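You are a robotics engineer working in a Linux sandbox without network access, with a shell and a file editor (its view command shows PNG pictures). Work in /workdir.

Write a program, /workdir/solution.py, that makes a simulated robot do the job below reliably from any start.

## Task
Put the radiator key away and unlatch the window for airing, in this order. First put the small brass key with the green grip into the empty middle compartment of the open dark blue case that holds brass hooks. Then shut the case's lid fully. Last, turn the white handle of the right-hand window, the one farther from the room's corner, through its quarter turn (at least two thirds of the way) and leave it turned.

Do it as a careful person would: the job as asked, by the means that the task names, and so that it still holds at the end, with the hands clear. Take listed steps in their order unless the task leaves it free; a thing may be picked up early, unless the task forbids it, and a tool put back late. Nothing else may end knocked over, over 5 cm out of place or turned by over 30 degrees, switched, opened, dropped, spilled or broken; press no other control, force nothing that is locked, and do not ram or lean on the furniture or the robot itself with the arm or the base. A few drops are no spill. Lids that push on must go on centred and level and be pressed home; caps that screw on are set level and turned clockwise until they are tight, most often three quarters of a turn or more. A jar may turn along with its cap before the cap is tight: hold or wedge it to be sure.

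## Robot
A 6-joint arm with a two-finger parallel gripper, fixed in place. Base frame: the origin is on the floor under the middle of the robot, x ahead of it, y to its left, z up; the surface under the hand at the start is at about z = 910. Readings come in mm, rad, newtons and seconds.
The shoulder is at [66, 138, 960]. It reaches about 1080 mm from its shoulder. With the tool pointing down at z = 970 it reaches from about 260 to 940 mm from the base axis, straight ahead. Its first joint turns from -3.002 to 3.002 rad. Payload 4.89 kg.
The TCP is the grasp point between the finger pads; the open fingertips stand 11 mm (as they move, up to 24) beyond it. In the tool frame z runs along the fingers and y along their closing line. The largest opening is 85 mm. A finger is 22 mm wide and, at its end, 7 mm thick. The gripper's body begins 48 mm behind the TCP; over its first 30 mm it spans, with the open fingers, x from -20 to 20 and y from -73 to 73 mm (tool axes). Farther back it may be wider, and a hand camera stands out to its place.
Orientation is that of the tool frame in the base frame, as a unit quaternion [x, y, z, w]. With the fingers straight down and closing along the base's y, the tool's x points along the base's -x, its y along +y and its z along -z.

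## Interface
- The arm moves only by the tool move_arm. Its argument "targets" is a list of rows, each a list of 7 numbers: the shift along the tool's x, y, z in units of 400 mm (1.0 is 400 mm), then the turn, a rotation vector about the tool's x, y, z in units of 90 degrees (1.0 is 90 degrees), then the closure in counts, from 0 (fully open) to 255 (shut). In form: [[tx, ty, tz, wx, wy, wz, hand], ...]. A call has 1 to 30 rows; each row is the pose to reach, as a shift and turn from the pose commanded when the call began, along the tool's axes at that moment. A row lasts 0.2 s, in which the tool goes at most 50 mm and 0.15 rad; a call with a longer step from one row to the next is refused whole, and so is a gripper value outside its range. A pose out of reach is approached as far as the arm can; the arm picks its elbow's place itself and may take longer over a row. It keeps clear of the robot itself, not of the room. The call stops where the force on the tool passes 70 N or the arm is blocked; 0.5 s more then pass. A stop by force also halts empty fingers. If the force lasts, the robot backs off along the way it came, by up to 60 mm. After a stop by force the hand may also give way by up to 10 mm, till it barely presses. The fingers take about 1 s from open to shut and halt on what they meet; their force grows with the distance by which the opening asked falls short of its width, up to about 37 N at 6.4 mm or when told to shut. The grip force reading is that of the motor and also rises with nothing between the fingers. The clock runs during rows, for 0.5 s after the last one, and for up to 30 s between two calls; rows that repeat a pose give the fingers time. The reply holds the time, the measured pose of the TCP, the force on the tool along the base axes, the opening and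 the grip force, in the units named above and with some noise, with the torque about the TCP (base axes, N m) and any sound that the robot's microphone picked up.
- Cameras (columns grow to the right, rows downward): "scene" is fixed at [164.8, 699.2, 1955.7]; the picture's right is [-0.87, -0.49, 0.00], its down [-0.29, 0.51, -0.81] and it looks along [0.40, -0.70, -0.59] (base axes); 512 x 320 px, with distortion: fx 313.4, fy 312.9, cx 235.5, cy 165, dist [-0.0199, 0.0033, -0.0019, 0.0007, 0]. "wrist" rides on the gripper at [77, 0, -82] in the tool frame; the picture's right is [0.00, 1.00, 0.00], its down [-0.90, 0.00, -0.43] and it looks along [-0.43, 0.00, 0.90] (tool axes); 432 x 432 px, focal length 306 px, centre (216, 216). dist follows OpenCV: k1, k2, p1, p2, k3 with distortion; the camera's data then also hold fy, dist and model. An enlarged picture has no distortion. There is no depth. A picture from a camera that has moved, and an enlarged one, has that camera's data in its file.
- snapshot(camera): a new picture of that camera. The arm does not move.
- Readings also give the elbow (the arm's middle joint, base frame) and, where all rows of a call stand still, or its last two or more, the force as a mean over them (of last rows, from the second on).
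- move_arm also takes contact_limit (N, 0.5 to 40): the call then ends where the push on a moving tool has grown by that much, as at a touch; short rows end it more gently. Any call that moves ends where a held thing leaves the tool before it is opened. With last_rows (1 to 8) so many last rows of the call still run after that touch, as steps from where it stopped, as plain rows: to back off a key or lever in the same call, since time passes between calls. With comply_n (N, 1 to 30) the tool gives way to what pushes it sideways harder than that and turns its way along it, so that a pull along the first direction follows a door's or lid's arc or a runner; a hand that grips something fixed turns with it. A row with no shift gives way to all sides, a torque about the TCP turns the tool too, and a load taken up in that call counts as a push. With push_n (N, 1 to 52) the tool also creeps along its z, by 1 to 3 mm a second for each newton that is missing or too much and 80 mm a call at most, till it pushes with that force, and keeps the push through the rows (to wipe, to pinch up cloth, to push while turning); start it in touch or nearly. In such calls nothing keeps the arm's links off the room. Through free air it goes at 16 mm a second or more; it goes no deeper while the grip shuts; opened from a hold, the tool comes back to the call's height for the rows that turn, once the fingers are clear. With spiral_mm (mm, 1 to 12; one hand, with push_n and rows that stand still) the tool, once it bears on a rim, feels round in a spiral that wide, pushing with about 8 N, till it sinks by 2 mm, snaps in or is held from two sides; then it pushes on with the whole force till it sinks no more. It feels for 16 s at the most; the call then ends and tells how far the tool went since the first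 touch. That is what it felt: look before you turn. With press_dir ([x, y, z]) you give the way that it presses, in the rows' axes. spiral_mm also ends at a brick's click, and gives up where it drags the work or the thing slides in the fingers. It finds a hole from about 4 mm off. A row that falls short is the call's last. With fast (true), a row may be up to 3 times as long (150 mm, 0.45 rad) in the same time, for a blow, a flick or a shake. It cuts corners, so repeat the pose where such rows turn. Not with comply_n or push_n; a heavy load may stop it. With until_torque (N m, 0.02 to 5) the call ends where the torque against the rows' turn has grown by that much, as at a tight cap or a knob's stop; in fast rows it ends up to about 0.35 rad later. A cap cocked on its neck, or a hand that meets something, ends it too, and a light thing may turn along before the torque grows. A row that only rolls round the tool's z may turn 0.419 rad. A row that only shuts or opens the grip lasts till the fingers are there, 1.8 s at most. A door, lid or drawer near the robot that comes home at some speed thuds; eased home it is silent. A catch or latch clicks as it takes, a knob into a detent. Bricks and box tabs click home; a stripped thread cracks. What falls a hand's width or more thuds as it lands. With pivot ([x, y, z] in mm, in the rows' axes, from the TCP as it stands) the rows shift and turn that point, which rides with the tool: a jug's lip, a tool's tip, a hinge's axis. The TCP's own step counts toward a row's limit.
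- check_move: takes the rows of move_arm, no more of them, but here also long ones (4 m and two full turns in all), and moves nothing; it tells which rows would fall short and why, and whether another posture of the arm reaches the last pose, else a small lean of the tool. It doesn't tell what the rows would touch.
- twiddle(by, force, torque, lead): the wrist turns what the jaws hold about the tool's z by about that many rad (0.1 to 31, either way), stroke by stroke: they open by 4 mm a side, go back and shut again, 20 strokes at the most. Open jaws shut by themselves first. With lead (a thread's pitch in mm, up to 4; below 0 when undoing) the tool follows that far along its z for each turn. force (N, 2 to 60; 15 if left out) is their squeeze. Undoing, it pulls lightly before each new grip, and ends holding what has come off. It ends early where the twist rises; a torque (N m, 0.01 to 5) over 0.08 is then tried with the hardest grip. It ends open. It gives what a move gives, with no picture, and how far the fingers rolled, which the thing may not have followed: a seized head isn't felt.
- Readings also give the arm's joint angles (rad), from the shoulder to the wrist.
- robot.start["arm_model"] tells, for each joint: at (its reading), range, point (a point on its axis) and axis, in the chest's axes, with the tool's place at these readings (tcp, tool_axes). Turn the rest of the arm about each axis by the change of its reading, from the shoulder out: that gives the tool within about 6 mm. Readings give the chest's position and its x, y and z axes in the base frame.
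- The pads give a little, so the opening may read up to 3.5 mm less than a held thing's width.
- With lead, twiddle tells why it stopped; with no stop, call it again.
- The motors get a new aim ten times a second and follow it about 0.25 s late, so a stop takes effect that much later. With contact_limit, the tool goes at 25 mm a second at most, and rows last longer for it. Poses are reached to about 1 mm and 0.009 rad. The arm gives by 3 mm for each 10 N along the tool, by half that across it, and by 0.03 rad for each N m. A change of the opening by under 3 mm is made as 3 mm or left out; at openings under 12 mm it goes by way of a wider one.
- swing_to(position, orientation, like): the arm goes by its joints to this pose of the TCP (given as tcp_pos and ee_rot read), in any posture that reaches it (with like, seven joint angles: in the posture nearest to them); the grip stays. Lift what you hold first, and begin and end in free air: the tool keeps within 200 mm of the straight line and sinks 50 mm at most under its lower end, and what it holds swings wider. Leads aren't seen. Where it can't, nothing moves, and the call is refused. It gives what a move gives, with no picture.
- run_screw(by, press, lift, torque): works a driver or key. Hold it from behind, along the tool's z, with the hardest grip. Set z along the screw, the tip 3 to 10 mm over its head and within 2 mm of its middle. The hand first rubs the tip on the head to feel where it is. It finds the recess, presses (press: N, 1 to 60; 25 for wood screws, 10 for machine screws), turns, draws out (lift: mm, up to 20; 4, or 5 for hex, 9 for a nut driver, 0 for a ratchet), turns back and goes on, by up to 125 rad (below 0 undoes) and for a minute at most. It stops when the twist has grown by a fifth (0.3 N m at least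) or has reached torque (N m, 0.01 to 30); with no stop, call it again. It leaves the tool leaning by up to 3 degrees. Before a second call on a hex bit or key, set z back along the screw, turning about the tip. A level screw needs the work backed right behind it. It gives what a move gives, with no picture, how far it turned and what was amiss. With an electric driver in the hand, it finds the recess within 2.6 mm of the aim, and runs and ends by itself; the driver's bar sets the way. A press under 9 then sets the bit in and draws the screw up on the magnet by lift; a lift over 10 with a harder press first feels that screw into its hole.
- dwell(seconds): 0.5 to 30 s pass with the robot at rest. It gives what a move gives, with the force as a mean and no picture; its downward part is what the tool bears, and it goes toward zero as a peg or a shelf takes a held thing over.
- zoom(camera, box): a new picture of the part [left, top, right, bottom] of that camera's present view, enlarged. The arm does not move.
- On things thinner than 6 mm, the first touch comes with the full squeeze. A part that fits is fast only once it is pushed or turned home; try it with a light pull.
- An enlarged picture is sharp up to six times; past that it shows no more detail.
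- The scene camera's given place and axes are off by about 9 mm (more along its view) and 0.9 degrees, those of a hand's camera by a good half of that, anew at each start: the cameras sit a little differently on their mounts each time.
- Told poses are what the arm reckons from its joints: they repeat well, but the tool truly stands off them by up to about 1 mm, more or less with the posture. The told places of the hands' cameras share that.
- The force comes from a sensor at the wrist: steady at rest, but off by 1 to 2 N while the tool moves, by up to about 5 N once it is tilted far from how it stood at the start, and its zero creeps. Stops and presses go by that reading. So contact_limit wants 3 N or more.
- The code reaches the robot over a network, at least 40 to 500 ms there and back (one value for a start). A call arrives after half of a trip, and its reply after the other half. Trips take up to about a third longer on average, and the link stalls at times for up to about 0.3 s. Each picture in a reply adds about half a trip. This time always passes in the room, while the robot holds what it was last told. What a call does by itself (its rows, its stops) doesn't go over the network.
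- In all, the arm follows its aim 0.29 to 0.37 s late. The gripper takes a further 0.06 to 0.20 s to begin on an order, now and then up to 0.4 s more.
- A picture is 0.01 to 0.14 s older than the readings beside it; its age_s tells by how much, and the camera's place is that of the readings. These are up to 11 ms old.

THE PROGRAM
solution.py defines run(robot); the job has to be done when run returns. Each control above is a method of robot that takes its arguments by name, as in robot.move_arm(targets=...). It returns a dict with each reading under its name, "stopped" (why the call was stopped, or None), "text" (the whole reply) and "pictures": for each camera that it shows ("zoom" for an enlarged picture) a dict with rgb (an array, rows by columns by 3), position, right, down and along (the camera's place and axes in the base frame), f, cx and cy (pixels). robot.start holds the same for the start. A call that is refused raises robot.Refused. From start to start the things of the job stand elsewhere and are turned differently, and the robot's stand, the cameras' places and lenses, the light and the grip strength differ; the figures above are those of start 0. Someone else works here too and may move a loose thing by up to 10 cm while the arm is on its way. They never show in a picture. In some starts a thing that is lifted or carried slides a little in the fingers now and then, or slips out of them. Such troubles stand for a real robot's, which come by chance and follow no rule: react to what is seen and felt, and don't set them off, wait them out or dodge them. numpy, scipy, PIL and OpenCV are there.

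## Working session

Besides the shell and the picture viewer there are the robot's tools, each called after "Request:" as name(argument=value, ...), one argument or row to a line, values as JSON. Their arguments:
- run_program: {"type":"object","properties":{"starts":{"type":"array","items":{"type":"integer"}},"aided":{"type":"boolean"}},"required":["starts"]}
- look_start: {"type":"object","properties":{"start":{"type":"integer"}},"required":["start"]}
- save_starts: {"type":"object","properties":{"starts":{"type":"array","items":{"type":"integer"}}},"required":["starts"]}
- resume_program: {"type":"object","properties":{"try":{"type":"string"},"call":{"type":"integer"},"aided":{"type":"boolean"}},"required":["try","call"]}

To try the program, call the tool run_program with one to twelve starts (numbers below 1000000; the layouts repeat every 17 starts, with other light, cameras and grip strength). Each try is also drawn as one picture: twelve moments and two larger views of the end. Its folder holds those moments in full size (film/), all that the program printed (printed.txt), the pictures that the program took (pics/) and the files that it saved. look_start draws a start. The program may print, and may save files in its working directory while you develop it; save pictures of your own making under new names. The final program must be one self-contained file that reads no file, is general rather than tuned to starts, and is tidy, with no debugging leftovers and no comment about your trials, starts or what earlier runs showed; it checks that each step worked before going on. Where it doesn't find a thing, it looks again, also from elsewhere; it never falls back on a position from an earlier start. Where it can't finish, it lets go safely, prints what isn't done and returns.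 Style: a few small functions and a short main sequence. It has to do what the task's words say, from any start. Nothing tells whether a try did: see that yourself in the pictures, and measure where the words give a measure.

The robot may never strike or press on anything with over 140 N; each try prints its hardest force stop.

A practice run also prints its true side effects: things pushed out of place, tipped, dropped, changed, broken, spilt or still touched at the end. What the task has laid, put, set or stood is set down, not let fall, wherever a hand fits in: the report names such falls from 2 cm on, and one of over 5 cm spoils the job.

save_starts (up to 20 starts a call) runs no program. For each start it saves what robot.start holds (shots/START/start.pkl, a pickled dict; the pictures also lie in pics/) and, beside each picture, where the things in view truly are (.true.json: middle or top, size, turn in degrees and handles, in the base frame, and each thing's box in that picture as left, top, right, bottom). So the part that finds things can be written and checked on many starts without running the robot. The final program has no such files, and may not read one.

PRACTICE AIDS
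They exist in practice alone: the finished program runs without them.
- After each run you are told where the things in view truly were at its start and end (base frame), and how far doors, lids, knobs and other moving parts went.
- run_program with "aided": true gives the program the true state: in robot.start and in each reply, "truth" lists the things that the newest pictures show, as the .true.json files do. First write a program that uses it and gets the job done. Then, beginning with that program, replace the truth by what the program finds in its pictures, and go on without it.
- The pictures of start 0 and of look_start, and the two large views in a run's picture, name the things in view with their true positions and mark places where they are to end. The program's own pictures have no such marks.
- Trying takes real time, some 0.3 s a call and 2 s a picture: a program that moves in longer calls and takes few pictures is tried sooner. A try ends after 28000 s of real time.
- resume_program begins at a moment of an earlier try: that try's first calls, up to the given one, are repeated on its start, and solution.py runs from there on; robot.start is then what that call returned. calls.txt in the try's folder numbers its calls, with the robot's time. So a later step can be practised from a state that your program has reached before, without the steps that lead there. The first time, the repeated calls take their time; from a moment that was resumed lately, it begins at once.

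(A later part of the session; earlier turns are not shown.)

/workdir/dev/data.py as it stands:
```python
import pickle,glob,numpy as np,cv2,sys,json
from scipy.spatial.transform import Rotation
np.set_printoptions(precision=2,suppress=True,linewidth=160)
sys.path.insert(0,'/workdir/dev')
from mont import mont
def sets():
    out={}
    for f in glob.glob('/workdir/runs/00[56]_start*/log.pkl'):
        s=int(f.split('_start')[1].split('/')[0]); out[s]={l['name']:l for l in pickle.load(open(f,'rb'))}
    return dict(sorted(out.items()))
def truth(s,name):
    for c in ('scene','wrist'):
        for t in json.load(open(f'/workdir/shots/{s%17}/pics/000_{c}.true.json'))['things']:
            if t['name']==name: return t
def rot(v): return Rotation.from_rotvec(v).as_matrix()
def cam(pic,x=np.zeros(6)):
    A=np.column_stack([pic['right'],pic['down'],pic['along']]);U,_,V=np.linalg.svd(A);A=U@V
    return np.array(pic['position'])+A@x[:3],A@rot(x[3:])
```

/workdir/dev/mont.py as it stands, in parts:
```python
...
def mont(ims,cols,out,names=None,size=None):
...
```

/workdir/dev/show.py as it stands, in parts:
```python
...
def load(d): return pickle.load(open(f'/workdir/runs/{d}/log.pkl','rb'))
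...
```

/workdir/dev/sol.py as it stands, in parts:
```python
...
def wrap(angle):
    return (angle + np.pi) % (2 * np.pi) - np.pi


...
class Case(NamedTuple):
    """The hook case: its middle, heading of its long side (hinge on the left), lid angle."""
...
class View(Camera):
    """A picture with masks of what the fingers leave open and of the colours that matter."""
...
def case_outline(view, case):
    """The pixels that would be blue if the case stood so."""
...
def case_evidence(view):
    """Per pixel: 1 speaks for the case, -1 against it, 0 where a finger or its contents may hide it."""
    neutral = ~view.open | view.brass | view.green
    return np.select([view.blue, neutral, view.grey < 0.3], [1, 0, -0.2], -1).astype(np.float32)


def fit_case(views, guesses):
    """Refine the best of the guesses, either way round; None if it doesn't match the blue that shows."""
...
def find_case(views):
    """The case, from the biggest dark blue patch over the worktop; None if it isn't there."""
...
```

```bash
cd /workdir/dev; python3 show.py 010_start6 36 64 | cut -c1-200; python3 show.py 011_start12 10 52| cut -c1-200
```

```text
36 grip 62.4 [426.4, -66.2, 1200.0] g 0.0  key:[428, -66, 919],-14,t0 case:[435, -67, 928],-104,t0 lid:100.0 handle:0.0
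38 shut_lid 64.3 [552.2, -98.7, 1155.0] g 0.0  
39 shut_lid 71.1 [393.6, -57.9, 999.1] g 0.0  key:[428, -66, 919],-14,t0 case:[435, -67, 928],-104,t0 lid:12.2 handle:0.0
40 shut_lid 72.4 [392.4, -57.4, 988.9] g 0.0  key:[451, -86, 919],-14,t0 case:[435, -67, 928],-104,t0 lid:7.1 handle:0.0
41 touch_down 77.7 [392.4, -57.7, 974.4] g 0.0 stopped in row 24: the force on the tool changed by as much as was ask key:[451, -86, 919],-14,t0 case:[435, -67, 928],-104,t0 lid:-0.0 handle:0.0
42 rise 80.1 [393.0, -57.8, 1154.3] g 0.0  
43 grip 82.4 [393.0, -57.8, 1154.3] g 85.2  
44 PIC 
45 find_handle 86.7 [520.2, 49.9, 1310.2] g 85.2  
46 find_handle 90.1 [650.2, -29.7, 1441.9] g 85.2  
47 PIC 
48 find_handle 92.2 [649.8, 170.3, 1439.1] g 85.2  
49 PIC 
      = match_handle (0.85 [1008.   28. 1474.])
50 find_handle/handle_views 101.3 [863.1, 79.9, 1472.5] g 85.2  
51 PIC 
52 find_handle/handle_views 103.6 [864.1, -24.6, 1472.7] g 85.2  [-4.2, -0.4, 0.8] 
53 PIC 
      = match_handle (0.91 [1010.   30. 1473.])
54 swing_handle 108.0 [963.8, 30.8, 1417.9] g 44.0  
55 swing_handle 110.8 [998.9, 29.3, 1418.5] g 44.0  
56 swing_handle/grip 112.5 [998.8, 27.8, 1418.4] g 16.1  key:[451, -86, 919],-14,t0 case:[435, -67, 928],-104,t0 lid:-0.0 handle:-0.0
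57 swing_handle 118.2 [999.2, -27.4, 1474.0] g 16.1  [-1.3, -7.4, 1.4] key:[451, -86, 919],-14,t0 case:[435, -67, 928],-104,t0 lid:-0.0 handle:89.6
58 swing_handle/grip 120.4 [999.2, -27.0, 1473.9] g 44.3  
59 swing_handle 122.5 [909.0, -24.5, 1472.9] g 44.3  
60 g/handle_angle/handle_views 127.0 [865.3, 82.5, 1471.2] g 85.2  
61 PIC 
62 g/handle_angle/handle_views 129.3 [865.8, -22.7, 1471.5] g 85.2  [-4.2, 0.3, 1.0] 
63 PIC 
      = match_handle (0.16 [1010.   32. 1469.])
      = handle_angle 1.57
10 survey 16.6 [539.5, 300.7, 1304.1] g 85.1  key:[360, 19, 915],-4,t0 case:[378, -204, 928],-7,t0 lid:100.0 handle:0.0
11 PIC 
12 survey 20.9 [538.8, -300.0, 1305.8] g 85.1  
13 PIC 
14 survey 23.6 [382.4, -44.3, 1360.6] g 85.1  
15 PIC 
16 survey 27.0 [382.6, 44.4, 1362.2] g 85.1  
17 PIC 
      = fit_case (376.33 -202.15 -0.11 1.72)
      = find_obstacles <3482>
      = find_key ([348.83  19.26 915.  ] 6.21)
      = plan_grasp (0.00 32.00 0.00)
19 pick_key/approach_key 32.4 [348.7, 19.6, 1154.6] g 46.4  
20 PIC 
      = find_key ([348.5   19.81 915.  ] 6.22)
21 pick_key/approach_key 35.1 [348.7, 19.9, 1039.9] g 46.4  
22 PIC 
      = find_key ([348.02  19.5  915.  ] 6.20)
23 pick_key/approach_key 37.2 [347.8, 19.7, 975.2] g 46.4  
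24 PIC 
      = find_key ([348.63  19.85 915.  ] 6.21)
25 pick_key 38.9 [347.8, 19.5, 948.6] g 46.4  
26 pick_key/touch_down 41.7 [348.6, 19.2, 931.7] g 46.4 stopped in row 11: the force on the tool changed by as much as was ask 
27 pick_key 42.9 [348.4, 20.5, 934.5] g 46.4  
28 pick_key/grip 44.4 [348.4, 20.6, 934.5] g 31.9  key:[360, 19, 915],-3,t0 case:[378, -204, 928],-7,t0 lid:100.0 handle:0.0
29 set_key_down/rise 48.2 [347.7, 20.5, 1154.3] g 31.9  key:[359, 20, 1135],-3,t0 case:[378, -204, 928],-7,t0 lid:100.0 handle:0.0
      = plan_release [ 365.94 -205.    938.5    -0.11    0.      0.  ]
31 set_key_down/watch_case 52.0 [375.0, -212.5, 1199.9] g 31.9  key:[386, -214, 1180],-6,t0 case:[378, -204, 928],-7,t0 lid:100.0 handle:0.0
32 PIC 
      = fit_case (375.91 -202.54 -0.11 1.72)
      = plan_release [ 365.11 -209.42  938.5    -0.11    0.      0.  ]
34 set_key_down 56.8 [366.7, -209.3, 989.0] g 31.9  key:[378, -211, 970],-6,t1 case:[378, -204, 928],-7,t0 lid:100.0 handle:0.0
35 set_key_down 59.2 [364.8, -208.7, 958.3] g 31.9  key:[376, -210, 939],-6,t0 case:[378, -204, 928],-7,t0 lid:100.0 handle:0.0
36 set_key_down/touch_down 62.2 [364.9, -208.8, 938.7] g 31.9 stopped in row 12: the force on the tool changed by as much as was ask key:[376, -210, 919],-6,t0 case:[378, -204, 928],-7,t0 lid:100.0 ha
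37 set_key_down/grip 63.8 [364.9, -208.8, 938.7] g 38.7  
38 set_key_down 65.7 [364.8, -208.4, 983.1] g 38.7  
39 set_key_down/rise 67.9 [365.0, -208.7, 1155.0] g 38.7  
40 watch_case 69.2 [375.0, -211.7, 1199.9] g 38.7  
41 PIC 
      = fit_case (376.34 -202.79 -0.11 1.73)
      = find_key ([ 364.72 -208.35  919.  ] 6.21)
42 watch_case 71.0 [374.8, -213.3, 1200.1] g 38.7  
43 PIC 
      = fit_case (377.63 -202.26 -0.11 1.72)
44 grip 73.3 [375.0, -213.5, 1200.3] g 0.0  
46 shut_lid 75.3 [390.1, -84.3, 1154.0] g 0.0  
47 shut_lid 82.0 [374.0, -244.4, 999.0] g 0.0  key:[376, -210, 919],-6,t0 case:[378, -204, 928],-7,t0 lid:12.1 handle:0.0
48 shut_lid 83.4 [372.5, -247.0, 988.4] g 0.0  key:[376, -210, 919],-6,t0 case:[378, -204, 928],-7,t0 lid:6.6 handle:0.0
49 touch_down 88.8 [372.2, -247.0, 974.8] g 0.0 stopped in row 24: the force on the tool changed by as much as was ask key:[376, -210, 919],-6,t0 case:[378, -204, 928],-7,t0 lid:-0.0 handle:0.0
50 rise 91.1 [372.1, -246.5, 1154.9] g 0.0  
51 grip 93.2 [372.1, -246.5, 1154.9] g 85.1  
52 PIC 
```

```bash
cd /workdir/dev; python3 show.py 011_start12 1 9| cut -c1-200; cat > pics.py <<'E'
from show import *
L=load(sys.argv[1]);want=[int(a) for a in sys.argv[2:]];n=0;ims=[];names=[]
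for e in L:
    if e['call']=='val': continue
    n+=1
    if n in want: ims.append(e['pic']['rgb']);names.append(str(n))
mont(ims,min(len(ims),3) if len(ims)!=4 else 2,'/tmp/m.png',names)
E
cat mont.py; python3 pics.py 011_start12 3 5 7 9
```

```text
1 grip 1.1 [505.0, 64.1, 1229.5] g 85.1  key:[360, 19, 915],-4,t0 case:[378, -204, 928],-7,t0 lid:100.0 handle:0.0
2 survey 3.1 [454.5, 179.6, 1378.7] g 85.1  
3 PIC 
4 survey 5.8 [455.1, -140.3, 1379.8] g 85.1  
5 PIC 
6 survey 8.2 [541.9, -14.5, 1322.1] g 85.1  
7 PIC 
8 survey 11.7 [542.1, 54.5, 1323.3] g 85.1  
9 PIC 
      = white_level [207.48 200.   191.36]
      = calibrate [ -3.98  -1.56   1.78 -11.65   4.31]
      = fit_case None
      = find_obstacles <2570>
import pickle,sys,cv2,numpy as np
def mont(ims,cols,out,names=None,size=None):
    if size: ims=[cv2.resize(i,None,fx=size/max(i.shape[:2]),fy=size/max(i.shape[:2]),interpolation=cv2.INTER_AREA if size<max(i.shape[:2]) else cv2.INTER_CUBIC) for i in ims]
    H=max(i.shape[0] for i in ims);W=max(i.shape[1] for i in ims)
    rows=(len(ims)+cols-1)//cols
    m=np.zeros((rows*H,cols*W,3),np.uint8)
    for n,i in enumerate(ims):
        i=np.ascontiguousarray(i if i.ndim==3 else np.dstack([i]*3)).copy()
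        if names: cv2.putText(i,str(names[n]),(5,18),0,0.55,(255,0,0),2)
        m[n//cols*H:n//cols*H+i.shape[0],n%cols*W:n%cols*W+i.shape[1]]=i
    cv2.imwrite(out,m[...,::-1])
if __name__=='__main__':
    L=pickle.load(open(sys.argv[1],'rb'))
    if len(sys.argv)>3: L=[l for l in L if any(l['name'].startswith(x) for x in sys.argv[3:])]
    for l in L: print(l['name'],l['pic']['rgb'].shape,l['pic']['f'])
    mont([l['pic']['rgb'] for l in L],int(sys.argv[2]),'/tmp/m.png',[l['name'] for l in L])
```

Request:
run_program(
  starts=[1000,1001,1002,1003,1004,1005,1006,1007,1008,1009,1010,1011],
  aided=true,
)

```text
start 1000: the program ran to its end; ended at 147 s after 63 calls; force stops 0; side effects: none; picture: runs/012_start1000/film.png
truly, at the start (base frame, mm): radiator key middle [425.0, 130.0, 915.0], turned 40.0 degrees; hook case middle [445.0, -93.0, 928.0], turned -67.0 degrees; hook case lid middle [519.0, -62.0, 1016.0], turned to 100.0 degrees (shut 0.0, open 115.0); second window handle middle [1018.0, 132.0, 1448.0], turned to 0.0 degrees (shut 0.0, open 90.0); work light switch middle [611.0, -14.0, 1084.0], turned to -7.0 degrees (shut -7.0, open 7.0); work light middle [662.0, 4.0, 995.0], turned -70.0 degrees; battery pack middle [688.0, 14.0, 953.0], turned -70.0 degrees; cup hook middle [449.0, -14.0, 917.0], turned -70.0 degrees; cup hook middle [417.0, -28.0, 917.0], turned -67.0 degrees; cup hook middle [387.0, -41.0, 917.0], turned -65.0 degrees
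truly, at the end (base frame, mm): hook case middle [445.0, -93.0, 928.0], turned -67.0 degrees; hook case lid middle [443.0, -94.0, 949.0], turned to -0.0 degrees (shut 0.0, open 115.0); second window handle middle [1019.0, 101.0, 1471.0], turned to 89.2 degrees (shut 0.0, open 90.0); second window middle [1066.0, -92.0, 1459.0], turned to 0.2 degrees (shut 0.0, open 55.0)
truly, parts that move: hook case lid turns from 0 (shut) to 115 (open) degrees: 100 at the start, -0 to 100 on the way, -0 at the end; second window handle turns from 0 (shut) to 90 (open) degrees: 0 at the start, 0 to 89.2 on the way, 89.2 at the end; work light switch turns from -7 (shut) to 7 (open) degrees: -7 at the start, -7 to -7 on the way, -7 at the end; laser measure key slides from 0 (shut) to 4 (open) mm: -0 at the start, -0 to -0 on the way, -0 at the end; damp meter switch turns from -7 (shut) to 7 (open) degrees: -7 at the start, -7 to -7 on the way, -7 at the end; second window turns from 0 (shut) to 55 (open) degrees: 0 at the start, 0 to 0.2 on the way, 0.2 at the end
Done: the key is in the case, the lid is shut and the handle is turned.

start 1001: the program ran to its end; ended at 134 s after 63 calls; force stops 0; side effects: none; picture: runs/012_start1001/film.png
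truly, at the start (base frame, mm): radiator key middle [417.0, 17.0, 915.0], turned 107.0 degrees; hook case middle [406.0, -301.0, 928.0], turned 92.0 degrees; hook case lid middle [326.0, -304.0, 1016.0], turned to 100.0 degrees (shut 0.0, open 115.0); second window handle middle [1018.0, 32.0, 1448.0], turned to 0.0 degrees (shut 0.0, open 90.0); work light switch middle [611.0, -114.0, 1084.0], turned to -7.0 degrees (shut -7.0, open 7.0); work light middle [662.0, -96.0, 995.0], turned -70.0 degrees; battery pack middle [688.0, -86.0, 953.0], turned -70.0 degrees
truly, at the end (base frame, mm): hook case middle [406.0, -301.0, 928.0], turned 92.0 degrees; hook case lid middle [408.0, -301.0, 949.0], turned to -0.0 degrees (shut 0.0, open 115.0); second window handle middle [1019.0, 1.0, 1471.0], turned to 89.2 degrees (shut 0.0, open 90.0); second window middle [1066.0, -192.0, 1459.0], turned to 0.1 degrees (shut 0.0, open 55.0)
truly, parts that move: hook case lid turns from 0 (shut) to 115 (open) degrees: 100 at the start, -0 to 100 on the way, -0 at the end; second window handle turns from 0 (shut) to 90 (open) degrees: 0 at the start, 0 to 89.2 on the way, 89.2 at the end; work light switch turns from -7 (shut) to 7 (open) degrees: -7 at the start, -7 to -7 on the way, -7 at the end; laser measure key slides from 0 (shut) to 4 (open) mm: -0 at the start, -0 to -0 on the way, -0 at the end; damp meter switch turns from -7 (shut) to 7 (open) degrees: -7 at the start, -7 to -7 on the way, -7 at the end; second window turns from 0 (shut) to 55 (open) degrees: 0 at the start, 0 to 0.1 on the way, 0.1 at the end
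Done: the key is in the case, the lid is shut and the handle is turned.

start 1002: the program ran to its end; ended at 123 s after 63 calls; force stops 0; side effects: none; picture: runs/012_start1002/film.png
truly, at the start (base frame, mm): radiator key middle [606.0, 251.0, 915.0], turned 97.0 degrees; hook case middle [368.0, 61.0, 928.0], turned -136.0 degrees; hook case lid middle [423.0, 3.0, 1016.0], turned to 100.0 degrees (shut 0.0, open 115.0); second window handle middle [968.0, 182.0, 1448.0], turned to 0.0 degrees (shut 0.0, open 90.0); work light switch middle [561.0, 36.0, 1084.0], turned to -7.0 degrees (shut -7.0, open 7.0); cup hook middle [396.0, 134.0, 917.0], turned -134.0 degrees; cup hook middle [418.0, 111.0, 917.0], turned -136.0 degrees; cup hook middle [443.0, 86.0, 917.0], turned -139.0 degrees; cup hook middle [303.0, 25.0, 917.0], turned -138.0 degrees; work light middle [612.0, 54.0, 995.0], turned -70.0 degrees; cup hook middle [331.0, -4.0, 917.0], turned -135.0 degrees; battery pack middle [638.0, 64.0, 953.0], turned -70.0 degrees
truly, at the end (base frame, mm): hook case middle [368.0, 61.0, 928.0], turned -136.0 degrees; hook case lid middle [367.0, 63.0, 949.0], turned to -0.0 degrees (shut 0.0, open 115.0); second window handle middle [969.0, 151.0, 1471.0], turned to 89.3 degrees (shut 0.0, open 90.0); second window middle [1016.0, -42.0, 1459.0], turned to 0.2 degrees (shut 0.0, open 55.0)
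truly, parts that move: hook case lid turns from 0 (shut) to 115 (open) degrees: 100 at the start, -0 to 100 on the way, -0 at the end; second window handle turns from 0 (shut) to 90 (open) degrees: 0 at the start, 0 to 89.3 on the way, 89.3 at the end; work light switch turns from -7 (shut) to 7 (open) degrees: -7 at the start, -7 to -7 on the way, -7 at the end; sink tap turns from 0 (shut) to 60 (open) degrees: 0 at the start, 0 to 0 on the way, 0 at the end; second window turns from 0 (shut) to 55 (open) degrees: 0 at the start, 0 to 0.2 on the way, 0.2 at the end
Done: the key is in the case, the lid is shut and the handle is turned.

start 1003: the program ran to its end; ended at 134 s after 63 calls; force stops 0; side effects: none; picture: runs/012_start1003/film.png
truly, at the start (base frame, mm): radiator key middle [355.0, 67.0, 915.0], turned -5.0 degrees; hook case middle [434.0, -80.0, 928.0], turned 5.0 degrees; hook case lid middle [427.0, -1.0, 1016.0], turned to 100.0 degrees (shut 0.0, open 115.0); second window handle middle [1018.0, 32.0, 1448.0], turned to 0.0 degrees (shut 0.0, open 90.0); cup hook middle [504.0, -53.0, 917.0], turned 6.0 degrees; work light middle [662.0, -96.0, 995.0], turned -70.0 degrees; cup hook middle [508.0, -93.0, 917.0], turned 3.0 degrees; battery pack middle [688.0, -86.0, 953.0], turned -70.0 degrees; cup hook middle [364.0, -87.0, 917.0], turned 5.0 degrees; cup hook middle [366.0, -119.0, 917.0], turned 7.0 degrees
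truly, at the end (base frame, mm): hook case middle [434.0, -80.0, 928.0], turned 5.0 degrees; hook case lid middle [434.0, -82.0, 949.0], turned to -0.0 degrees (shut 0.0, open 115.0); second window handle middle [1018.0, 1.0, 1471.0], turned to 88.9 degrees (shut 0.0, open 90.0); second window middle [1066.0, -192.0, 1459.0], turned to 0.0 degrees (shut 0.0, open 55.0)
truly, parts that move: hook case lid turns from 0 (shut) to 115 (open) degrees: 100 at the start, -0 to 100 on the way, -0 at the end; second window handle turns from 0 (shut) to 90 (open) degrees: 0 at the start, 0 to 88.9 on the way, 88.9 at the end; work light switch turns from -7 (shut) to 7 (open) degrees: -7 at the start, -7 to -7 on the way, -7 at the end; laser measure key slides from 0 (shut) to 4 (open) mm: -0 at the start, -0 to -0 on the way, -0 at the end; left window unit door turns from 0 (shut) to 100 (open) degrees: 0 at the start, 0 to 0 on the way, 0 at the end; second window turns from 0 (shut) to 55 (open) degrees: 0 at the start, 0 to 0 on the way, 0 at the end
Done: the key is in the case, the lid is shut and the handle is turned.

start 1004: the program ran to its end; ended at 132 s after 63 calls; force stops 0; side effects: none; picture: runs/012_start1004/film.png
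truly, at the start (base frame, mm): radiator key middle [611.0, 128.0, 915.0], turned 138.0 degrees; hook case middle [449.0, 109.0, 928.0], turned 113.0 degrees; hook case lid middle [376.0, 78.0, 1016.0], turned to 100.0 degrees (shut 0.0, open 115.0); second window handle middle [1018.0, 32.0, 1448.0], turned to 0.0 degrees (shut 0.0, open 90.0); work light switch middle [611.0, -114.0, 1084.0], turned to -7.0 degrees (shut -7.0, open 7.0); work light middle [662.0, -96.0, 995.0], turned -70.0 degrees; cup hook middle [446.0, 30.0, 917.0], turned 111.0 degrees; cup hook middle [478.0, 44.0, 917.0], turned 113.0 degrees; cup hook middle [507.0, 57.0, 917.0], turned 115.0 degrees; battery pack middle [688.0, -86.0, 953.0], turned -70.0 degrees; cup hook middle [401.0, 167.0, 917.0], turned 114.0 degrees; cup hook middle [438.0, 183.0, 917.0], turned 111.0 degrees; laser measure middle [370.0, -331.0, 924.0], turned 2.0 degrees
truly, at the end (base frame, mm): hook case middle [449.0, 109.0, 928.0], turned 113.0 degrees; hook case lid middle [451.0, 110.0, 949.0], turned to -0.0 degrees (shut 0.0, open 115.0); second window handle middle [1018.0, 1.0, 1471.0], turned to 89.5 degrees (shut 0.0, open 90.0); second window middle [1066.0, -192.0, 1459.0], turned to 0.0 degrees (shut 0.0, open 55.0)
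truly, parts that move: hook case lid turns from 0 (shut) to 115 (open) degrees: 100 at the start, -0 to 100 on the way, -0 at the end; second window handle turns from 0 (shut) to 90 (open) degrees: 0 at the start, 0 to 89.5 on the way, 89.5 at the end; work light switch turns from -7 (shut) to 7 (open) degrees: -7 at the start, -7 to -7 on the way, -7 at the end; sink tap turns from 0 (shut) to 60 (open) degrees: 0 at the start, 0 to 0 on the way, 0 at the end; second window turns from 0 (shut) to 55 (open) degrees: 0 at the start, 0 to 0 on the way, 0 at the end
Done: the key is in the case, the lid is shut and the handle is turned.

start 1005: the program ran to its end; ended at 142 s after 63 calls; force stops 0; side effects: none; picture: runs/012_start1005/film.png
truly, at the start (base frame, mm): radiator key middle [480.0, 95.0, 915.0], turned -56.0 degrees; hook case middle [380.0, -26.0, 928.0], turned -174.0 degrees; hook case lid middle [389.0, -105.0, 1016.0], turned to 100.0 degrees (shut 0.0, open 115.0); second window handle middle [1018.0, 132.0, 1448.0], turned to 0.0 degrees (shut 0.0, open 90.0); work light switch middle [611.0, -14.0, 1084.0], turned to -7.0 degrees (shut -7.0, open 7.0); work light middle [662.0, 4.0, 995.0], turned -70.0 degrees; cup hook middle [447.0, 15.0, 917.0], turned -171.0 degrees; battery pack middle [688.0, 14.0, 953.0], turned -70.0 degrees; cup hook middle [450.0, -17.0, 917.0], turned -173.0 degrees; cup hook middle [455.0, -52.0, 917.0], turned -176.0 degrees
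truly, at the end (base frame, mm): hook case middle [380.0, -26.0, 928.0], turned -174.0 degrees; hook case lid middle [380.0, -24.0, 949.0], turned to -0.0 degrees (shut 0.0, open 115.0); second window handle middle [1018.0, 101.0, 1471.0], turned to 89.3 degrees (shut 0.0, open 90.0); second window middle [1066.0, -92.0, 1459.0], turned to 0.0 degrees (shut 0.0, open 55.0)
truly, parts that move: hook case lid turns from 0 (shut) to 115 (open) degrees: 100 at the start, -0 to 100 on the way, -0 at the end; second window handle turns from 0 (shut) to 90 (open) degrees: 0 at the start, 0 to 89.3 on the way, 89.3 at the end; work light switch turns from -7 (shut) to 7 (open) degrees: -7 at the start, -7 to -7 on the way, -7 at the end; left window unit door turns from 0 (shut) to 100 (open) degrees: 0 at the start, 0 to 0 on the way, 0 at the end; second window turns from 0 (shut) to 55 (open) degrees: 0 at the start, 0 to 0 on the way, 0 at the end
Done: the key is in the case, the lid is shut and the handle is turned.

start 1006: the program ran to its end; ended at 127 s after 63 calls; force stops 0; side effects: none; picture: runs/012_start1006/film.png
truly, at the start (base frame, mm): radiator key middle [535.0, 217.0, 915.0], turned 177.0 degrees; hook case middle [378.0, -49.0, 928.0], turned -172.0 degrees; hook case lid middle [389.0, -128.0, 1016.0], turned to 100.0 degrees (shut 0.0, open 115.0); second window handle middle [1018.0, 132.0, 1448.0], turned to 0.0 degrees (shut 0.0, open 90.0); work light switch middle [611.0, -14.0, 1084.0], turned to -7.0 degrees (shut -7.0, open 7.0); work light middle [662.0, 4.0, 995.0], turned -70.0 degrees; battery pack middle [688.0, 14.0, 953.0], turned -70.0 degrees; cup hook middle [444.0, -6.0, 917.0], turned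 -170.0 degrees; cup hook middle [448.0, -38.0, 917.0], turned -172.0 degrees; cup hook middle [453.0, -73.0, 917.0], turned -175.0 degrees
truly, at the end (base frame, mm): hook case middle [378.0, -49.0, 928.0], turned -172.0 degrees; hook case lid middle [378.0, -47.0, 949.0], turned to -0.0 degrees (shut 0.0, open 115.0); second window handle middle [1020.0, 102.0, 1471.0], turned to 89.3 degrees (shut 0.0, open 90.0); second window middle [1066.0, -92.0, 1459.0], turned to 0.2 degrees (shut 0.0, open 55.0)
truly, parts that move: hook case lid turns from 0 (shut) to 115 (open) degrees: 100 at the start, -0 to 100 on the way, -0 at the end; second window handle turns from 0 (shut) to 90 (open) degrees: 0 at the start, 0 to 89.3 on the way, 89.3 at the end; work light switch turns from -7 (shut) to 7 (open) degrees: -7 at the start, -7 to -7 on the way, -7 at the end; sink tap turns from 0 (shut) to 60 (open) degrees: 0 at the start, 0 to 0 on the way, 0 at the end; left window unit door turns from 0 (shut) to 100 (open) degrees: 0 at the start, 0 to 0 on the way, 0 at the end; second window turns from 0 (shut) to 55 (open) degrees: 0 at the start, 0 to 0.2 on the way, 0.2 at the end
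Done: the key is in the case, the lid is shut and the handle is turned.

start 1007: the program ran to its end; ended at 180 s after 80 calls; force stops 0; side effects: none; picture: runs/012_start1007/film.png
truly, at the start (base frame, mm): radiator key middle [545.0, 173.0, 915.0], turned -58.0 degrees; hook case middle [364.0, 223.0, 928.0], turned -98.0 degrees; hook case lid middle [444.0, 213.0, 1016.0], turned to 100.3 degrees (shut 0.0, open 115.0); second window handle middle [1018.0, 132.0, 1448.0], turned to 0.0 degrees (shut 0.0, open 90.0); work light switch middle [611.0, -14.0, 1084.0], turned to -7.0 degrees (shut -7.0, open 7.0); work light middle [662.0, 4.0, 995.0], turned -70.0 degrees; battery pack middle [688.0, 14.0, 953.0], turned -70.0 degrees; cup hook middle [368.0, 148.0, 917.0], turned -98.0 degrees; laser measure middle [370.0, -260.0, 924.0], turned 2.0 degrees
truly, at the end (base frame, mm): hook case middle [364.0, 223.0, 928.0], turned -98.0 degrees; hook case lid middle [362.0, 224.0, 949.0], turned to -0.0 degrees (shut 0.0, open 115.0); second window handle middle [1019.0, 101.0, 1471.0], turned to 89.9 degrees (shut 0.0, open 90.0); second window middle [1066.0, -92.0, 1459.0], turned to 0.1 degrees (shut 0.0, open 55.0)
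truly, parts that move: hook case lid turns from 0 (shut) to 115 (open) degrees: 100.3 at the start, -0 to 100.4 on the way, -0 at the end; second window handle turns from 0 (shut) to 90 (open) degrees: 0 at the start, 0 to 89.9 on the way, 89.9 at the end; work light switch turns from -7 (shut) to 7 (open) degrees: -7 at the start, -7 to -7 on the way, -7 at the end; sink tap turns from 0 (shut) to 60 (open) degrees: 0 at the start, 0 to 0 on the way, 0 at the end; second window turns from 0 (shut) to 55 (open) degrees: 0 at the start, 0 to 0.1 on the way, 0.1 at the end
stow_key: the key is no longer where it was
Done: the key is in the case, the lid is shut and the handle is turned.

start 1008: the program ran to its end; ended at 124 s after 62 calls; force stops 0; side effects: none; picture: runs/012_start1008/film.png
truly, at the start (base frame, mm): radiator key middle [570.0, 105.0, 915.0], turned 73.0 degrees; hook case middle [397.0, 13.0, 928.0], turned 0.0 degrees; hook case lid middle [396.0, 86.0, 1017.0], turned to 94.6 degrees (shut 0.0, open 115.0); second window handle middle [1018.0, 32.0, 1448.0], turned to 0.0 degrees (shut 0.0, open 90.0); work light switch middle [611.0, -114.0, 1084.0], turned to -7.0 degrees (shut -7.0, open 7.0); cup hook middle [468.0, 34.0, 917.0], turned 1.0 degrees; cup hook middle [468.0, -6.0, 917.0], turned -2.0 degrees; work light middle [662.0, -96.0, 995.0], turned -70.0 degrees; battery pack middle [688.0, -86.0, 953.0], turned -70.0 degrees
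truly, at the end (base frame, mm): hook case middle [397.0, 13.0, 928.0], turned 0.0 degrees; hook case lid middle [397.0, 10.0, 949.0], turned to -0.0 degrees (shut 0.0, open 115.0); second window handle middle [1019.0, 1.0, 1471.0], turned to 89.3 degrees (shut 0.0, open 90.0); second window middle [1066.0, -192.0, 1459.0], turned to 0.1 degrees (shut 0.0, open 55.0)
truly, parts that move: hook case lid turns from 0 (shut) to 115 (open) degrees: 94.6 at the start, -0 to 94.6 on the way, -0 at the end; second window handle turns from 0 (shut) to 90 (open) degrees: 0 at the start, 0 to 89.3 on the way, 89.3 at the end; work light switch turns from -7 (shut) to 7 (open) degrees: -7 at the start, -7 to -7 on the way, -7 at the end; sink tap turns from 0 (shut) to 60 (open) degrees: 0 at the start, 0 to 0 on the way, 0 at the end; second window turns from 0 (shut) to 55 (open) degrees: 0 at the start, 0 to 0.1 on the way, 0.1 at the end
Done: the key is in the case, the lid is shut and the handle is turned.

start 1009: the program ran to its end; ended at 138 s after 63 calls; force stops 0; side effects: none; picture: runs/012_start1009/film.png
truly, at the start (base frame, mm): radiator key middle [522.0, 96.0, 915.0], turned 19.0 degrees; hook case middle [435.0, -67.0, 928.0], turned -104.0 degrees; hook case lid middle [512.0, -87.0, 1016.0], turned to 100.0 degrees (shut 0.0, open 115.0); second window handle middle [1018.0, 32.0, 1448.0], turned to 0.0 degrees (shut 0.0, open 90.0); work light switch middle [611.0, -114.0, 1084.0], turned to -7.0 degrees (shut -7.0, open 7.0); cup hook middle [486.0, -6.0, 917.0], turned -107.0 degrees; cup hook middle [451.0, 2.0, 917.0], turned -104.0 degrees; cup hook middle [420.0, 10.0, 917.0], turned -102.0 degrees; work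 light middle [662.0, -96.0, 995.0], turned -70.0 degrees; battery pack middle [688.0, -86.0, 953.0], turned -70.0 degrees
truly, at the end (base frame, mm): hook case middle [435.0, -67.0, 928.0], turned -104.0 degrees; hook case lid middle [433.0, -66.0, 949.0], turned to -0.0 degrees (shut 0.0, open 115.0); second window handle middle [1018.0, 1.0, 1470.0], turned to 88.5 degrees (shut 0.0, open 90.0); second window middle [1066.0, -192.0, 1459.0], turned to 0.1 degrees (shut 0.0, open 55.0)
truly, parts that move: hook case lid turns from 0 (shut) to 115 (open) degrees: 100 at the start, -0 to 100 on the way, -0 at the end; second window handle turns from 0 (shut) to 90 (open) degrees: 0 at the start, 0 to 88.5 on the way, 88.5 at the end; work light switch turns from -7 (shut) to 7 (open) degrees: -7 at the start, -7 to -7 on the way, -7 at the end; sink tap turns from 0 (shut) to 60 (open) degrees: 0 at the start, 0 to 0 on the way, 0 at the end; laser measure key slides from 0 (shut) to 4 (open) mm: -0 at the start, -0 to -0 on the way, -0 at the end; second window turns from 0 (shut) to 55 (open) degrees: 0 at the start, 0 to 0.1 on the way, 0.1 at the end
Done: the key is in the case, the lid is shut and the handle is turned.

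start 1010: the program ran to its end; ended at 172 s after 80 calls; force stops 0; side effects: none; picture: runs/012_start1010/film.png
truly, at the start (base frame, mm): radiator key middle [496.0, 9.0, 915.0], turned -17.0 degrees; hook case middle [375.0, -136.0, 928.0], turned 18.0 degrees; hook case lid middle [350.0, -60.0, 1016.0], turned to 100.0 degrees (shut 0.0, open 115.0); second window handle middle [1018.0, 32.0, 1448.0], turned to 0.0 degrees (shut 0.0, open 90.0); work light switch middle [611.0, -114.0, 1084.0], turned to -7.0 degrees (shut -7.0, open 7.0); work light middle [662.0, -96.0, 995.0], turned -70.0 degrees; cup hook middle [436.0, -93.0, 917.0], turned 19.0 degrees; battery pack middle [688.0, -86.0, 953.0], turned -70.0 degrees; cup hook middle [450.0, -131.0, 917.0], turned 16.0 degrees
truly, at the end (base frame, mm): hook case middle [375.0, -136.0, 928.0], turned 19.0 degrees; hook case lid middle [376.0, -138.0, 949.0], turned to -0.0 degrees (shut 0.0, open 115.0); second window handle middle [1019.0, 1.0, 1471.0], turned to 89.8 degrees (shut 0.0, open 90.0); second window middle [1066.0, -192.0, 1459.0], turned to 0.2 degrees (shut 0.0, open 55.0)
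truly, parts that move: hook case lid turns from 0 (shut) to 115 (open) degrees: 100 at the start, -0 to 100 on the way, -0 at the end; second window handle turns from 0 (shut) to 90 (open) degrees: 0 at the start, 0 to 89.8 on the way, 89.8 at the end; work light switch turns from -7 (shut) to 7 (open) degrees: -7 at the start, -7 to -7 on the way, -7 at the end; second window turns from 0 (shut) to 55 (open) degrees: 0 at the start, 0 to 0.2 on the way, 0.2 at the end
stow_key: the key is no longer where it was
Done: the key is in the case, the lid is shut and the handle is turned.

start 1011: the program ran to its end; ended at 122 s after 63 calls; force stops 0; side effects: none; picture: runs/012_start1011/film.png
truly, at the start (base frame, mm): radiator key middle [452.0, 136.0, 915.0], turned -174.0 degrees; hook case middle [427.0, -70.0, 928.0], turned 41.0 degrees; hook case lid middle [374.0, -10.0, 1016.0], turned to 100.0 degrees (shut 0.0, open 115.0); second window handle middle [1018.0, 82.0, 1448.0], turned to 0.0 degrees (shut 0.0, open 90.0); work light switch middle [611.0, -64.0, 1084.0], turned to -7.0 degrees (shut -7.0, open 7.0); work light middle [662.0, -46.0, 995.0], turned -70.0 degrees; cup hook middle [467.0, -7.0, 917.0], turned 42.0 degrees; cup hook middle [494.0, -36.0, 917.0], turned 39.0 degrees; battery pack middle [688.0, -36.0, 953.0], turned -70.0 degrees; cup hook middle [351.0, -92.0, 917.0], turned 39.0 degrees
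truly, at the end (base frame, mm): hook case middle [427.0, -70.0, 928.0], turned 41.0 degrees; hook case lid middle [429.0, -72.0, 949.0], turned to -0.0 degrees (shut 0.0, open 115.0); second window handle middle [1019.0, 51.0, 1471.0], turned to 89.1 degrees (shut 0.0, open 90.0); second window middle [1066.0, -142.0, 1459.0], turned to 0.1 degrees (shut 0.0, open 55.0)
truly, parts that move: hook case lid turns from 0 (shut) to 115 (open) degrees: 100 at the start, -0 to 100 on the way, -0 at the end; second window handle turns from 0 (shut) to 90 (open) degrees: 0 at the start, 0 to 89.1 on the way, 89.1 at the end; work light switch turns from -7 (shut) to 7 (open) degrees: -7 at the start, -7 to -7 on the way, -7 at the end; left window unit door turns from 0 (shut) to 100 (open) degrees: 0 at the start, 0 to 0 on the way, 0 at the end; second window turns from 0 (shut) to 55 (open) degrees: 0 at the start, 0 to 0.1 on the way, 0.1 at the end
Done: the key is in the case, the lid is shut and the handle is turned.
```

```bash
cd /workdir/dev; python3 brief.py 012; python3 pics.py 011_start12 3 5 7 9
```

```text
012_start1000 cal[ 1.23 -0.04  6.57  2.46 -5.31] gr(0.00 32.00 0.00) ang90.00 mh [0.91 0.94 0.9 ] 
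    keys [(1, (425, 130, 40))] cases [(1, (445, -93, -67))] end (array([-0., -3., -9.]), 0, 0)
012_start1001 cal[ 3.56  1.81  2.41 -3.68 -4.15] gr(3.14 32.00 0.00) ang90.00 mh [0.89 0.93 0.95] 
    keys [(1, (417, 17, 107))] cases [(1, (406, -301, 92))] end (array([ 2., -2., -9.]), 0, 0)
012_start1002 cal[ -6.01  -1.15   2.34 -13.99  -1.92] gr(0.00 32.00 0.00) ang90.00 mh [0.88 0.9  0.93] 
    keys [(1, (606, 251, 97))] cases [(1, (368, 61, -136))] end (array([-2., -2., -9.]), 180, 0)
012_start1003 cal[-6.41 -3.76  0.47 -6.16  2.09] gr(-1.57 40.00 0.00) ang90.00 mh [0.89 0.93 0.96] 
    keys [(1, (355, 67, -5))] cases [(1, (434, -80, 5))] end (array([-2., -7., -9.]), 90, 0)
012_start1004 cal[-1.12  2.14 -8.16  8.22 -0.79] gr(3.14 32.00 0.00) ang90.00 mh [0.89 0.95 0.88] 
    keys [(1, (611, 128, 138))] cases [(1, (449, 109, 113))] end (array([ 3., -4., -9.]), 0, 0)
012_start1005 cal[-1.59 -1.31  5.43 15.06 -7.71] gr(0.00 32.00 0.00) ang90.00 mh [0.83 0.87 0.87] 
    keys [(1, (480, 95, -56))] cases [(1, (380, -26, -174))] end (array([ 1., -3., -9.]), 180, 0)
012_start1006 cal[ 1.5   1.41 -4.84  0.81 -6.51] gr(3.14 32.00 0.00) ang90.00 mh [0.88 0.93 0.94] 
    keys [(1, (535, 217, 177))] cases [(1, (378, -49, -172))] end (array([ 2., -3., -9.]), 359, 0)
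012_start1007 cal[-0.16  1.33  1.81 -2.23  2.73] gr(3.14 32.00 0.00) gr(0.00 32.00 0.00) ang90.00 mh [0.87 0.94 0.91] 
    keys [(1, (545, 173, -58)), (15, (576, 218, -76))] cases [(1, (364, 223, -98))] end (array([-3., -3., -9.]), 180, 0)
012_start1008 cal[ 3.67 -3.5   1.83 -3.52  8.16] gr(0.00 32.00 0.17) ang90.00 mh [0.89 0.94 0.94] 
    keys [(1, (570, 105, 73))] cases [(1, (397, 13, 0))] end (array([  3., -11.,  -9.]), 1, 0)
012_start1009 cal[  0.54 -11.07   6.25  -1.25   1.55] gr(-1.57 40.00 0.00) ang90.00 mh [0.83 0.9  0.94] 
    keys [(1, (522, 96, 19))] cases [(1, (435, -67, -104))] end (array([ 1., -7., -9.]), 90, 0)
012_start1010 cal[  0.39  -0.29  -1.86 -15.13  -4.41] gr(-1.57 40.00 -0.17) gr(0.00 32.00 0.00) ang90.00 mh [0.92 0.93 0.88] 
    keys [(1, (496, 9, -17)), (15, (519, -41, 2)), (16, (524, -53, 14))] cases [(1, (375, -136, 18))] end (array([ 1., -7., -9.]), 0, 0) (58, 'touch_down', 'thud')
012_start1011 cal[ 0.47 -0.1  -1.03  2.77 -3.65] gr(3.14 32.00 0.17) ang90.00 mh [0.88 0.94 0.93] 
    keys [(1, (452, 136, -174))] cases [(1, (427, -70, 41))] end (array([-6., -2., -9.]), 180, 0)
```

View /tmp/m.png

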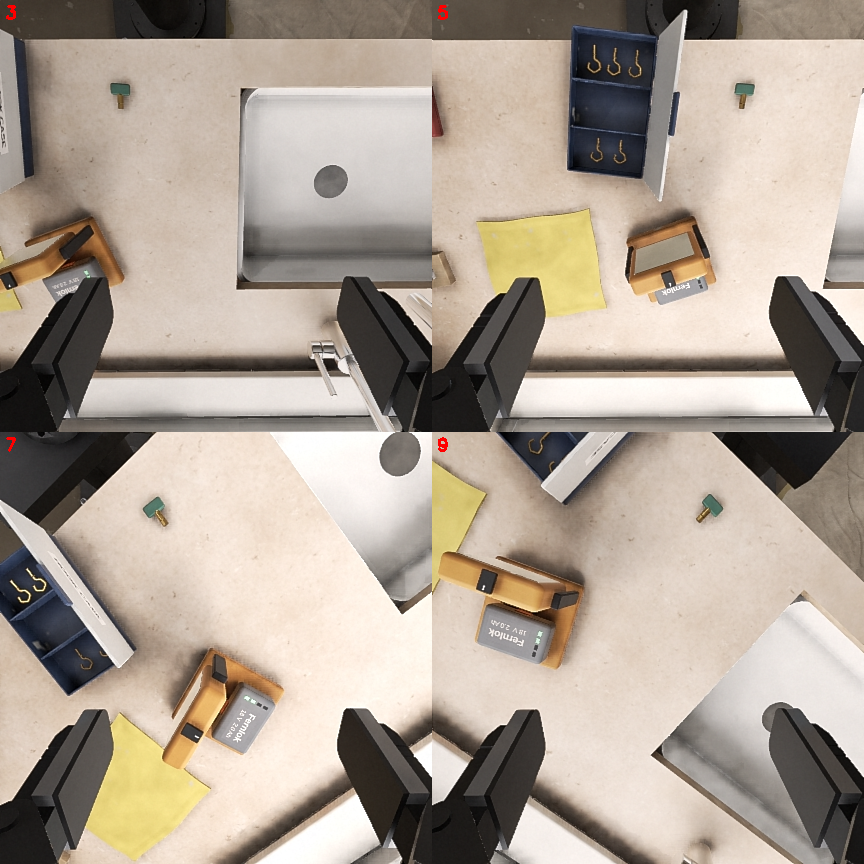

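```bash
cd /workdir/dev; cat > off.py <<'E'
from show import *
import sol,time
def runs(*pats):
    fs=[f for p in pats for f in sorted(glob.glob(f'/workdir/runs/{p}*/log.pkl'),key=lambda f:int(f.split('_start')[1].split('/')[0]))]
    for f in fs:
        L=pickle.load(open(f,'rb'));n=0;pics=[];T={};val={}
        for e in L:
            if e['call']=='val': val.setdefault(e['where'],e['val']);continue
            n+=1
            T={**T,**{t['name']:t for t in e['r'].get('truth') or []}}
            if 'pic' in e: pics.append(dict(n=n,where=e['where'],pic=e['pic'],gap=e['gap'],T=T))
        yield f.split('/')[3],pics,val
def view(p,val): return sol.View(p['pic'],p['gap'],val['calibrate'],val['white_level'])
def tcase(T):
    c=T['hook case'];return sol.Case(c['centre'][0],c['centre'][1],np.radians(c['yaw']),np.radians(float(T['hook case lid']['now'])))
def quality(views,case):
    ev=[sol.case_evidence(v) for v in views];o=[sol.case_outline(v,case) for v in views]
    return sum((a*b).sum() for a,b in zip(ev,o))/sum((np.abs(a)*b).sum() for a,b in zip(ev,o)), sum((v.blue*b).sum() for v,b in zip(views,o))/sum(v.blue.sum() for v in views)
E
cat > t1.py <<'E'
from off import *
for name,pics,val in runs(*sys.argv[1:]):
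    vs=[view(p,val) for p in pics[:4]];t=tcase(pics[3]['T']);t0=time.time()
    c=sol.find_case(vs);dt=time.time()-t0;c2=sol.fit_case(vs,[t])
    err=lambda c: None if c is None else np.r_[np.subtract(c,t)[:2],np.degrees(sol.wrap(np.subtract(c,t)[2:]))].round(1)
    print(name,err(c),err(c2),np.round(quality(vs,t),2),c2 and np.round(quality(vs,c2),2),f'{dt:.1f}s')
E
python3 t1.py 009 010 011 012
```

```text
009_start0 [ 0.2  1.9 -0.6 -0.8] [ 0.4  1.4 -0.6 -0.3] [0.8  0.99] [0.81 1.  ] 1.9s
010_start1 [-1.9 -0.5  0.3 -1. ] [-2.   0.4  0.4 -0.8] [0.78 0.99] [0.8 1. ] 1.9s
010_start2 [ 0.5 -1.4 -0.1 -0.9] [ 0.2 -0.6 -0.3 -0.2] [0.79 0.98] [0.79 0.98] 1.9s
010_start3 [-1.9 -1.6 -0.8 -0.7] [-1.8 -1.1 -0.6 -0.5] [0.79 0.99] [0.8  0.99] 1.9s
010_start4 [ 3.1  6.  -0.1 -1.1] [ 2.8  5.3  0.1 -1.1] [0.71 0.99] [0.77 0.99] 1.9s
010_start5 [-2.2  1.4  0.4 -0.8] [-2.2  1.5  0.2 -0.7] [0.77 0.99] [0.79 1.  ] 1.8s
010_start6 [ 0.8 -2.   0.1 -0.1] [ 0.5 -2.3 -0.2 -0.5] [0.78 1.  ] [0.8 1. ] 2.2s
010_start7 [-1.1 -0.   1.2 -0.4] [-1.   0.8  1.  -0.8] [0.77 1.  ] [0.79 1.  ] 2.0s
010_start8 [ 0.8 -0.2  1.3 -1. ] [ 0.8 -0.2  1.3 -1. ] [0.75 0.98] [0.78 0.99] 2.7s
011_start9 [-1.9  0.6 -0.  -0.7] [-1.5  0.6  0.  -0.8] [0.8  0.95] [0.82 0.95] 2.0s
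011_start10 [ 0.3 -3.7  0.2 -0.8] [ 0.3 -3.4  0.7 -0.6] [0.68 0.99] [0.73 0.99] 1.7s
011_start11 [-1.3 -2.7  0.8 -1.2] [-1.7 -2.8  0.4 -1.7] [0.77 0.99] [0.8 1. ] 1.7s
011_start12 None None [0.64 1.  ] None 2.0s
011_start13 [ 0.4 -2.  -0.4 -1.1] [-0.1 -1.7 -0.6 -0.8] [0.79 1.  ] [0.8 1. ] 1.7s
011_start14 [ 0.9 -1.8 -0.5 -0.1] [ 1.3 -1.9 -0.1 -0. ] [0.74 0.94] [0.75 0.94] 1.8s
011_start15 [-1.7 -6.2  0.4 -1. ] [-1.4 -5.7 -0.4 -0.6] [0.75 1.  ] [0.81 1.  ] 1.6s
011_start16 [ 1.5 -0.4 -0.1 -0.5] [ 1.8  0.4 -0.3 -0.4] [0.78 1.  ] [0.79 1.  ] 1.8s
012_start1000 [ 0.3  0.3 -0.5 -0. ] [ 0.2 -0.1 -0.5  0. ] [0.8 1. ] [0.81 1.  ] 1.9s
012_start1001 [-1.  -2.5  0.2 -0.6] [-0.9 -1.9  0.7 -0.7] [0.82 1.  ] [0.85 1.  ] 1.7s
012_start1002 [ 1.  -3.1  0.  -0.5] [ 1.  -3.   0.1 -0.7] [0.75 0.99] [0.77 1.  ] 1.7s
012_start1003 [-0.8  1.   0.3 -0.7] [-0.5  1.4 -0.  -1. ] [0.75 1.  ] [0.77 1.  ] 1.8s
012_start1004 [ 0.3 -1.5  0.4  0. ] [ 0.5 -2.2 -0.3  0. ] [0.81 0.96] [0.82 0.96] 1.8s
012_start1005 [-1.3 -2.9  0.9 -0.8] [-0.9 -2.2  1.5 -0.6] [0.76 0.99] [0.78 0.99] 1.8s
012_start1006 [-1.5 -0.2 -1.  -0.6] [-1.6 -0.2 -1.  -0.6] [0.8  0.99] [0.81 1.  ] 1.6s
012_start1007 [ 0.8  4.3  0.1 -0.7] [ 0.9  4.1  0.1 -0.8] [0.73 1.  ] [0.78 0.99] 1.8s
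012_start1008 [-0.4  0.1  0.3 -0.7] [-0.5  0.3  0.9 -0.7] [0.79 1.  ] [0.8 1. ] 1.9s
012_start1009 [-1.3 -1.1 -0.5 -0.2] [-1.  -0.3 -0.  -0.3] [0.75 1.  ] [0.76 1.  ] 2.1s
012_start1010 [-2.9  0.5 -0.  -0.3] [-2.7 -0.6 -0.3  0.2] [0.77 0.99] [0.78 1.  ] 2.3s
012_start1011 [-2.5  1.3  0.1 -1. ] [-1.6  1.7  0.3 -1.1] [0.78 0.99] [0.8 1. ] 2.0s
```

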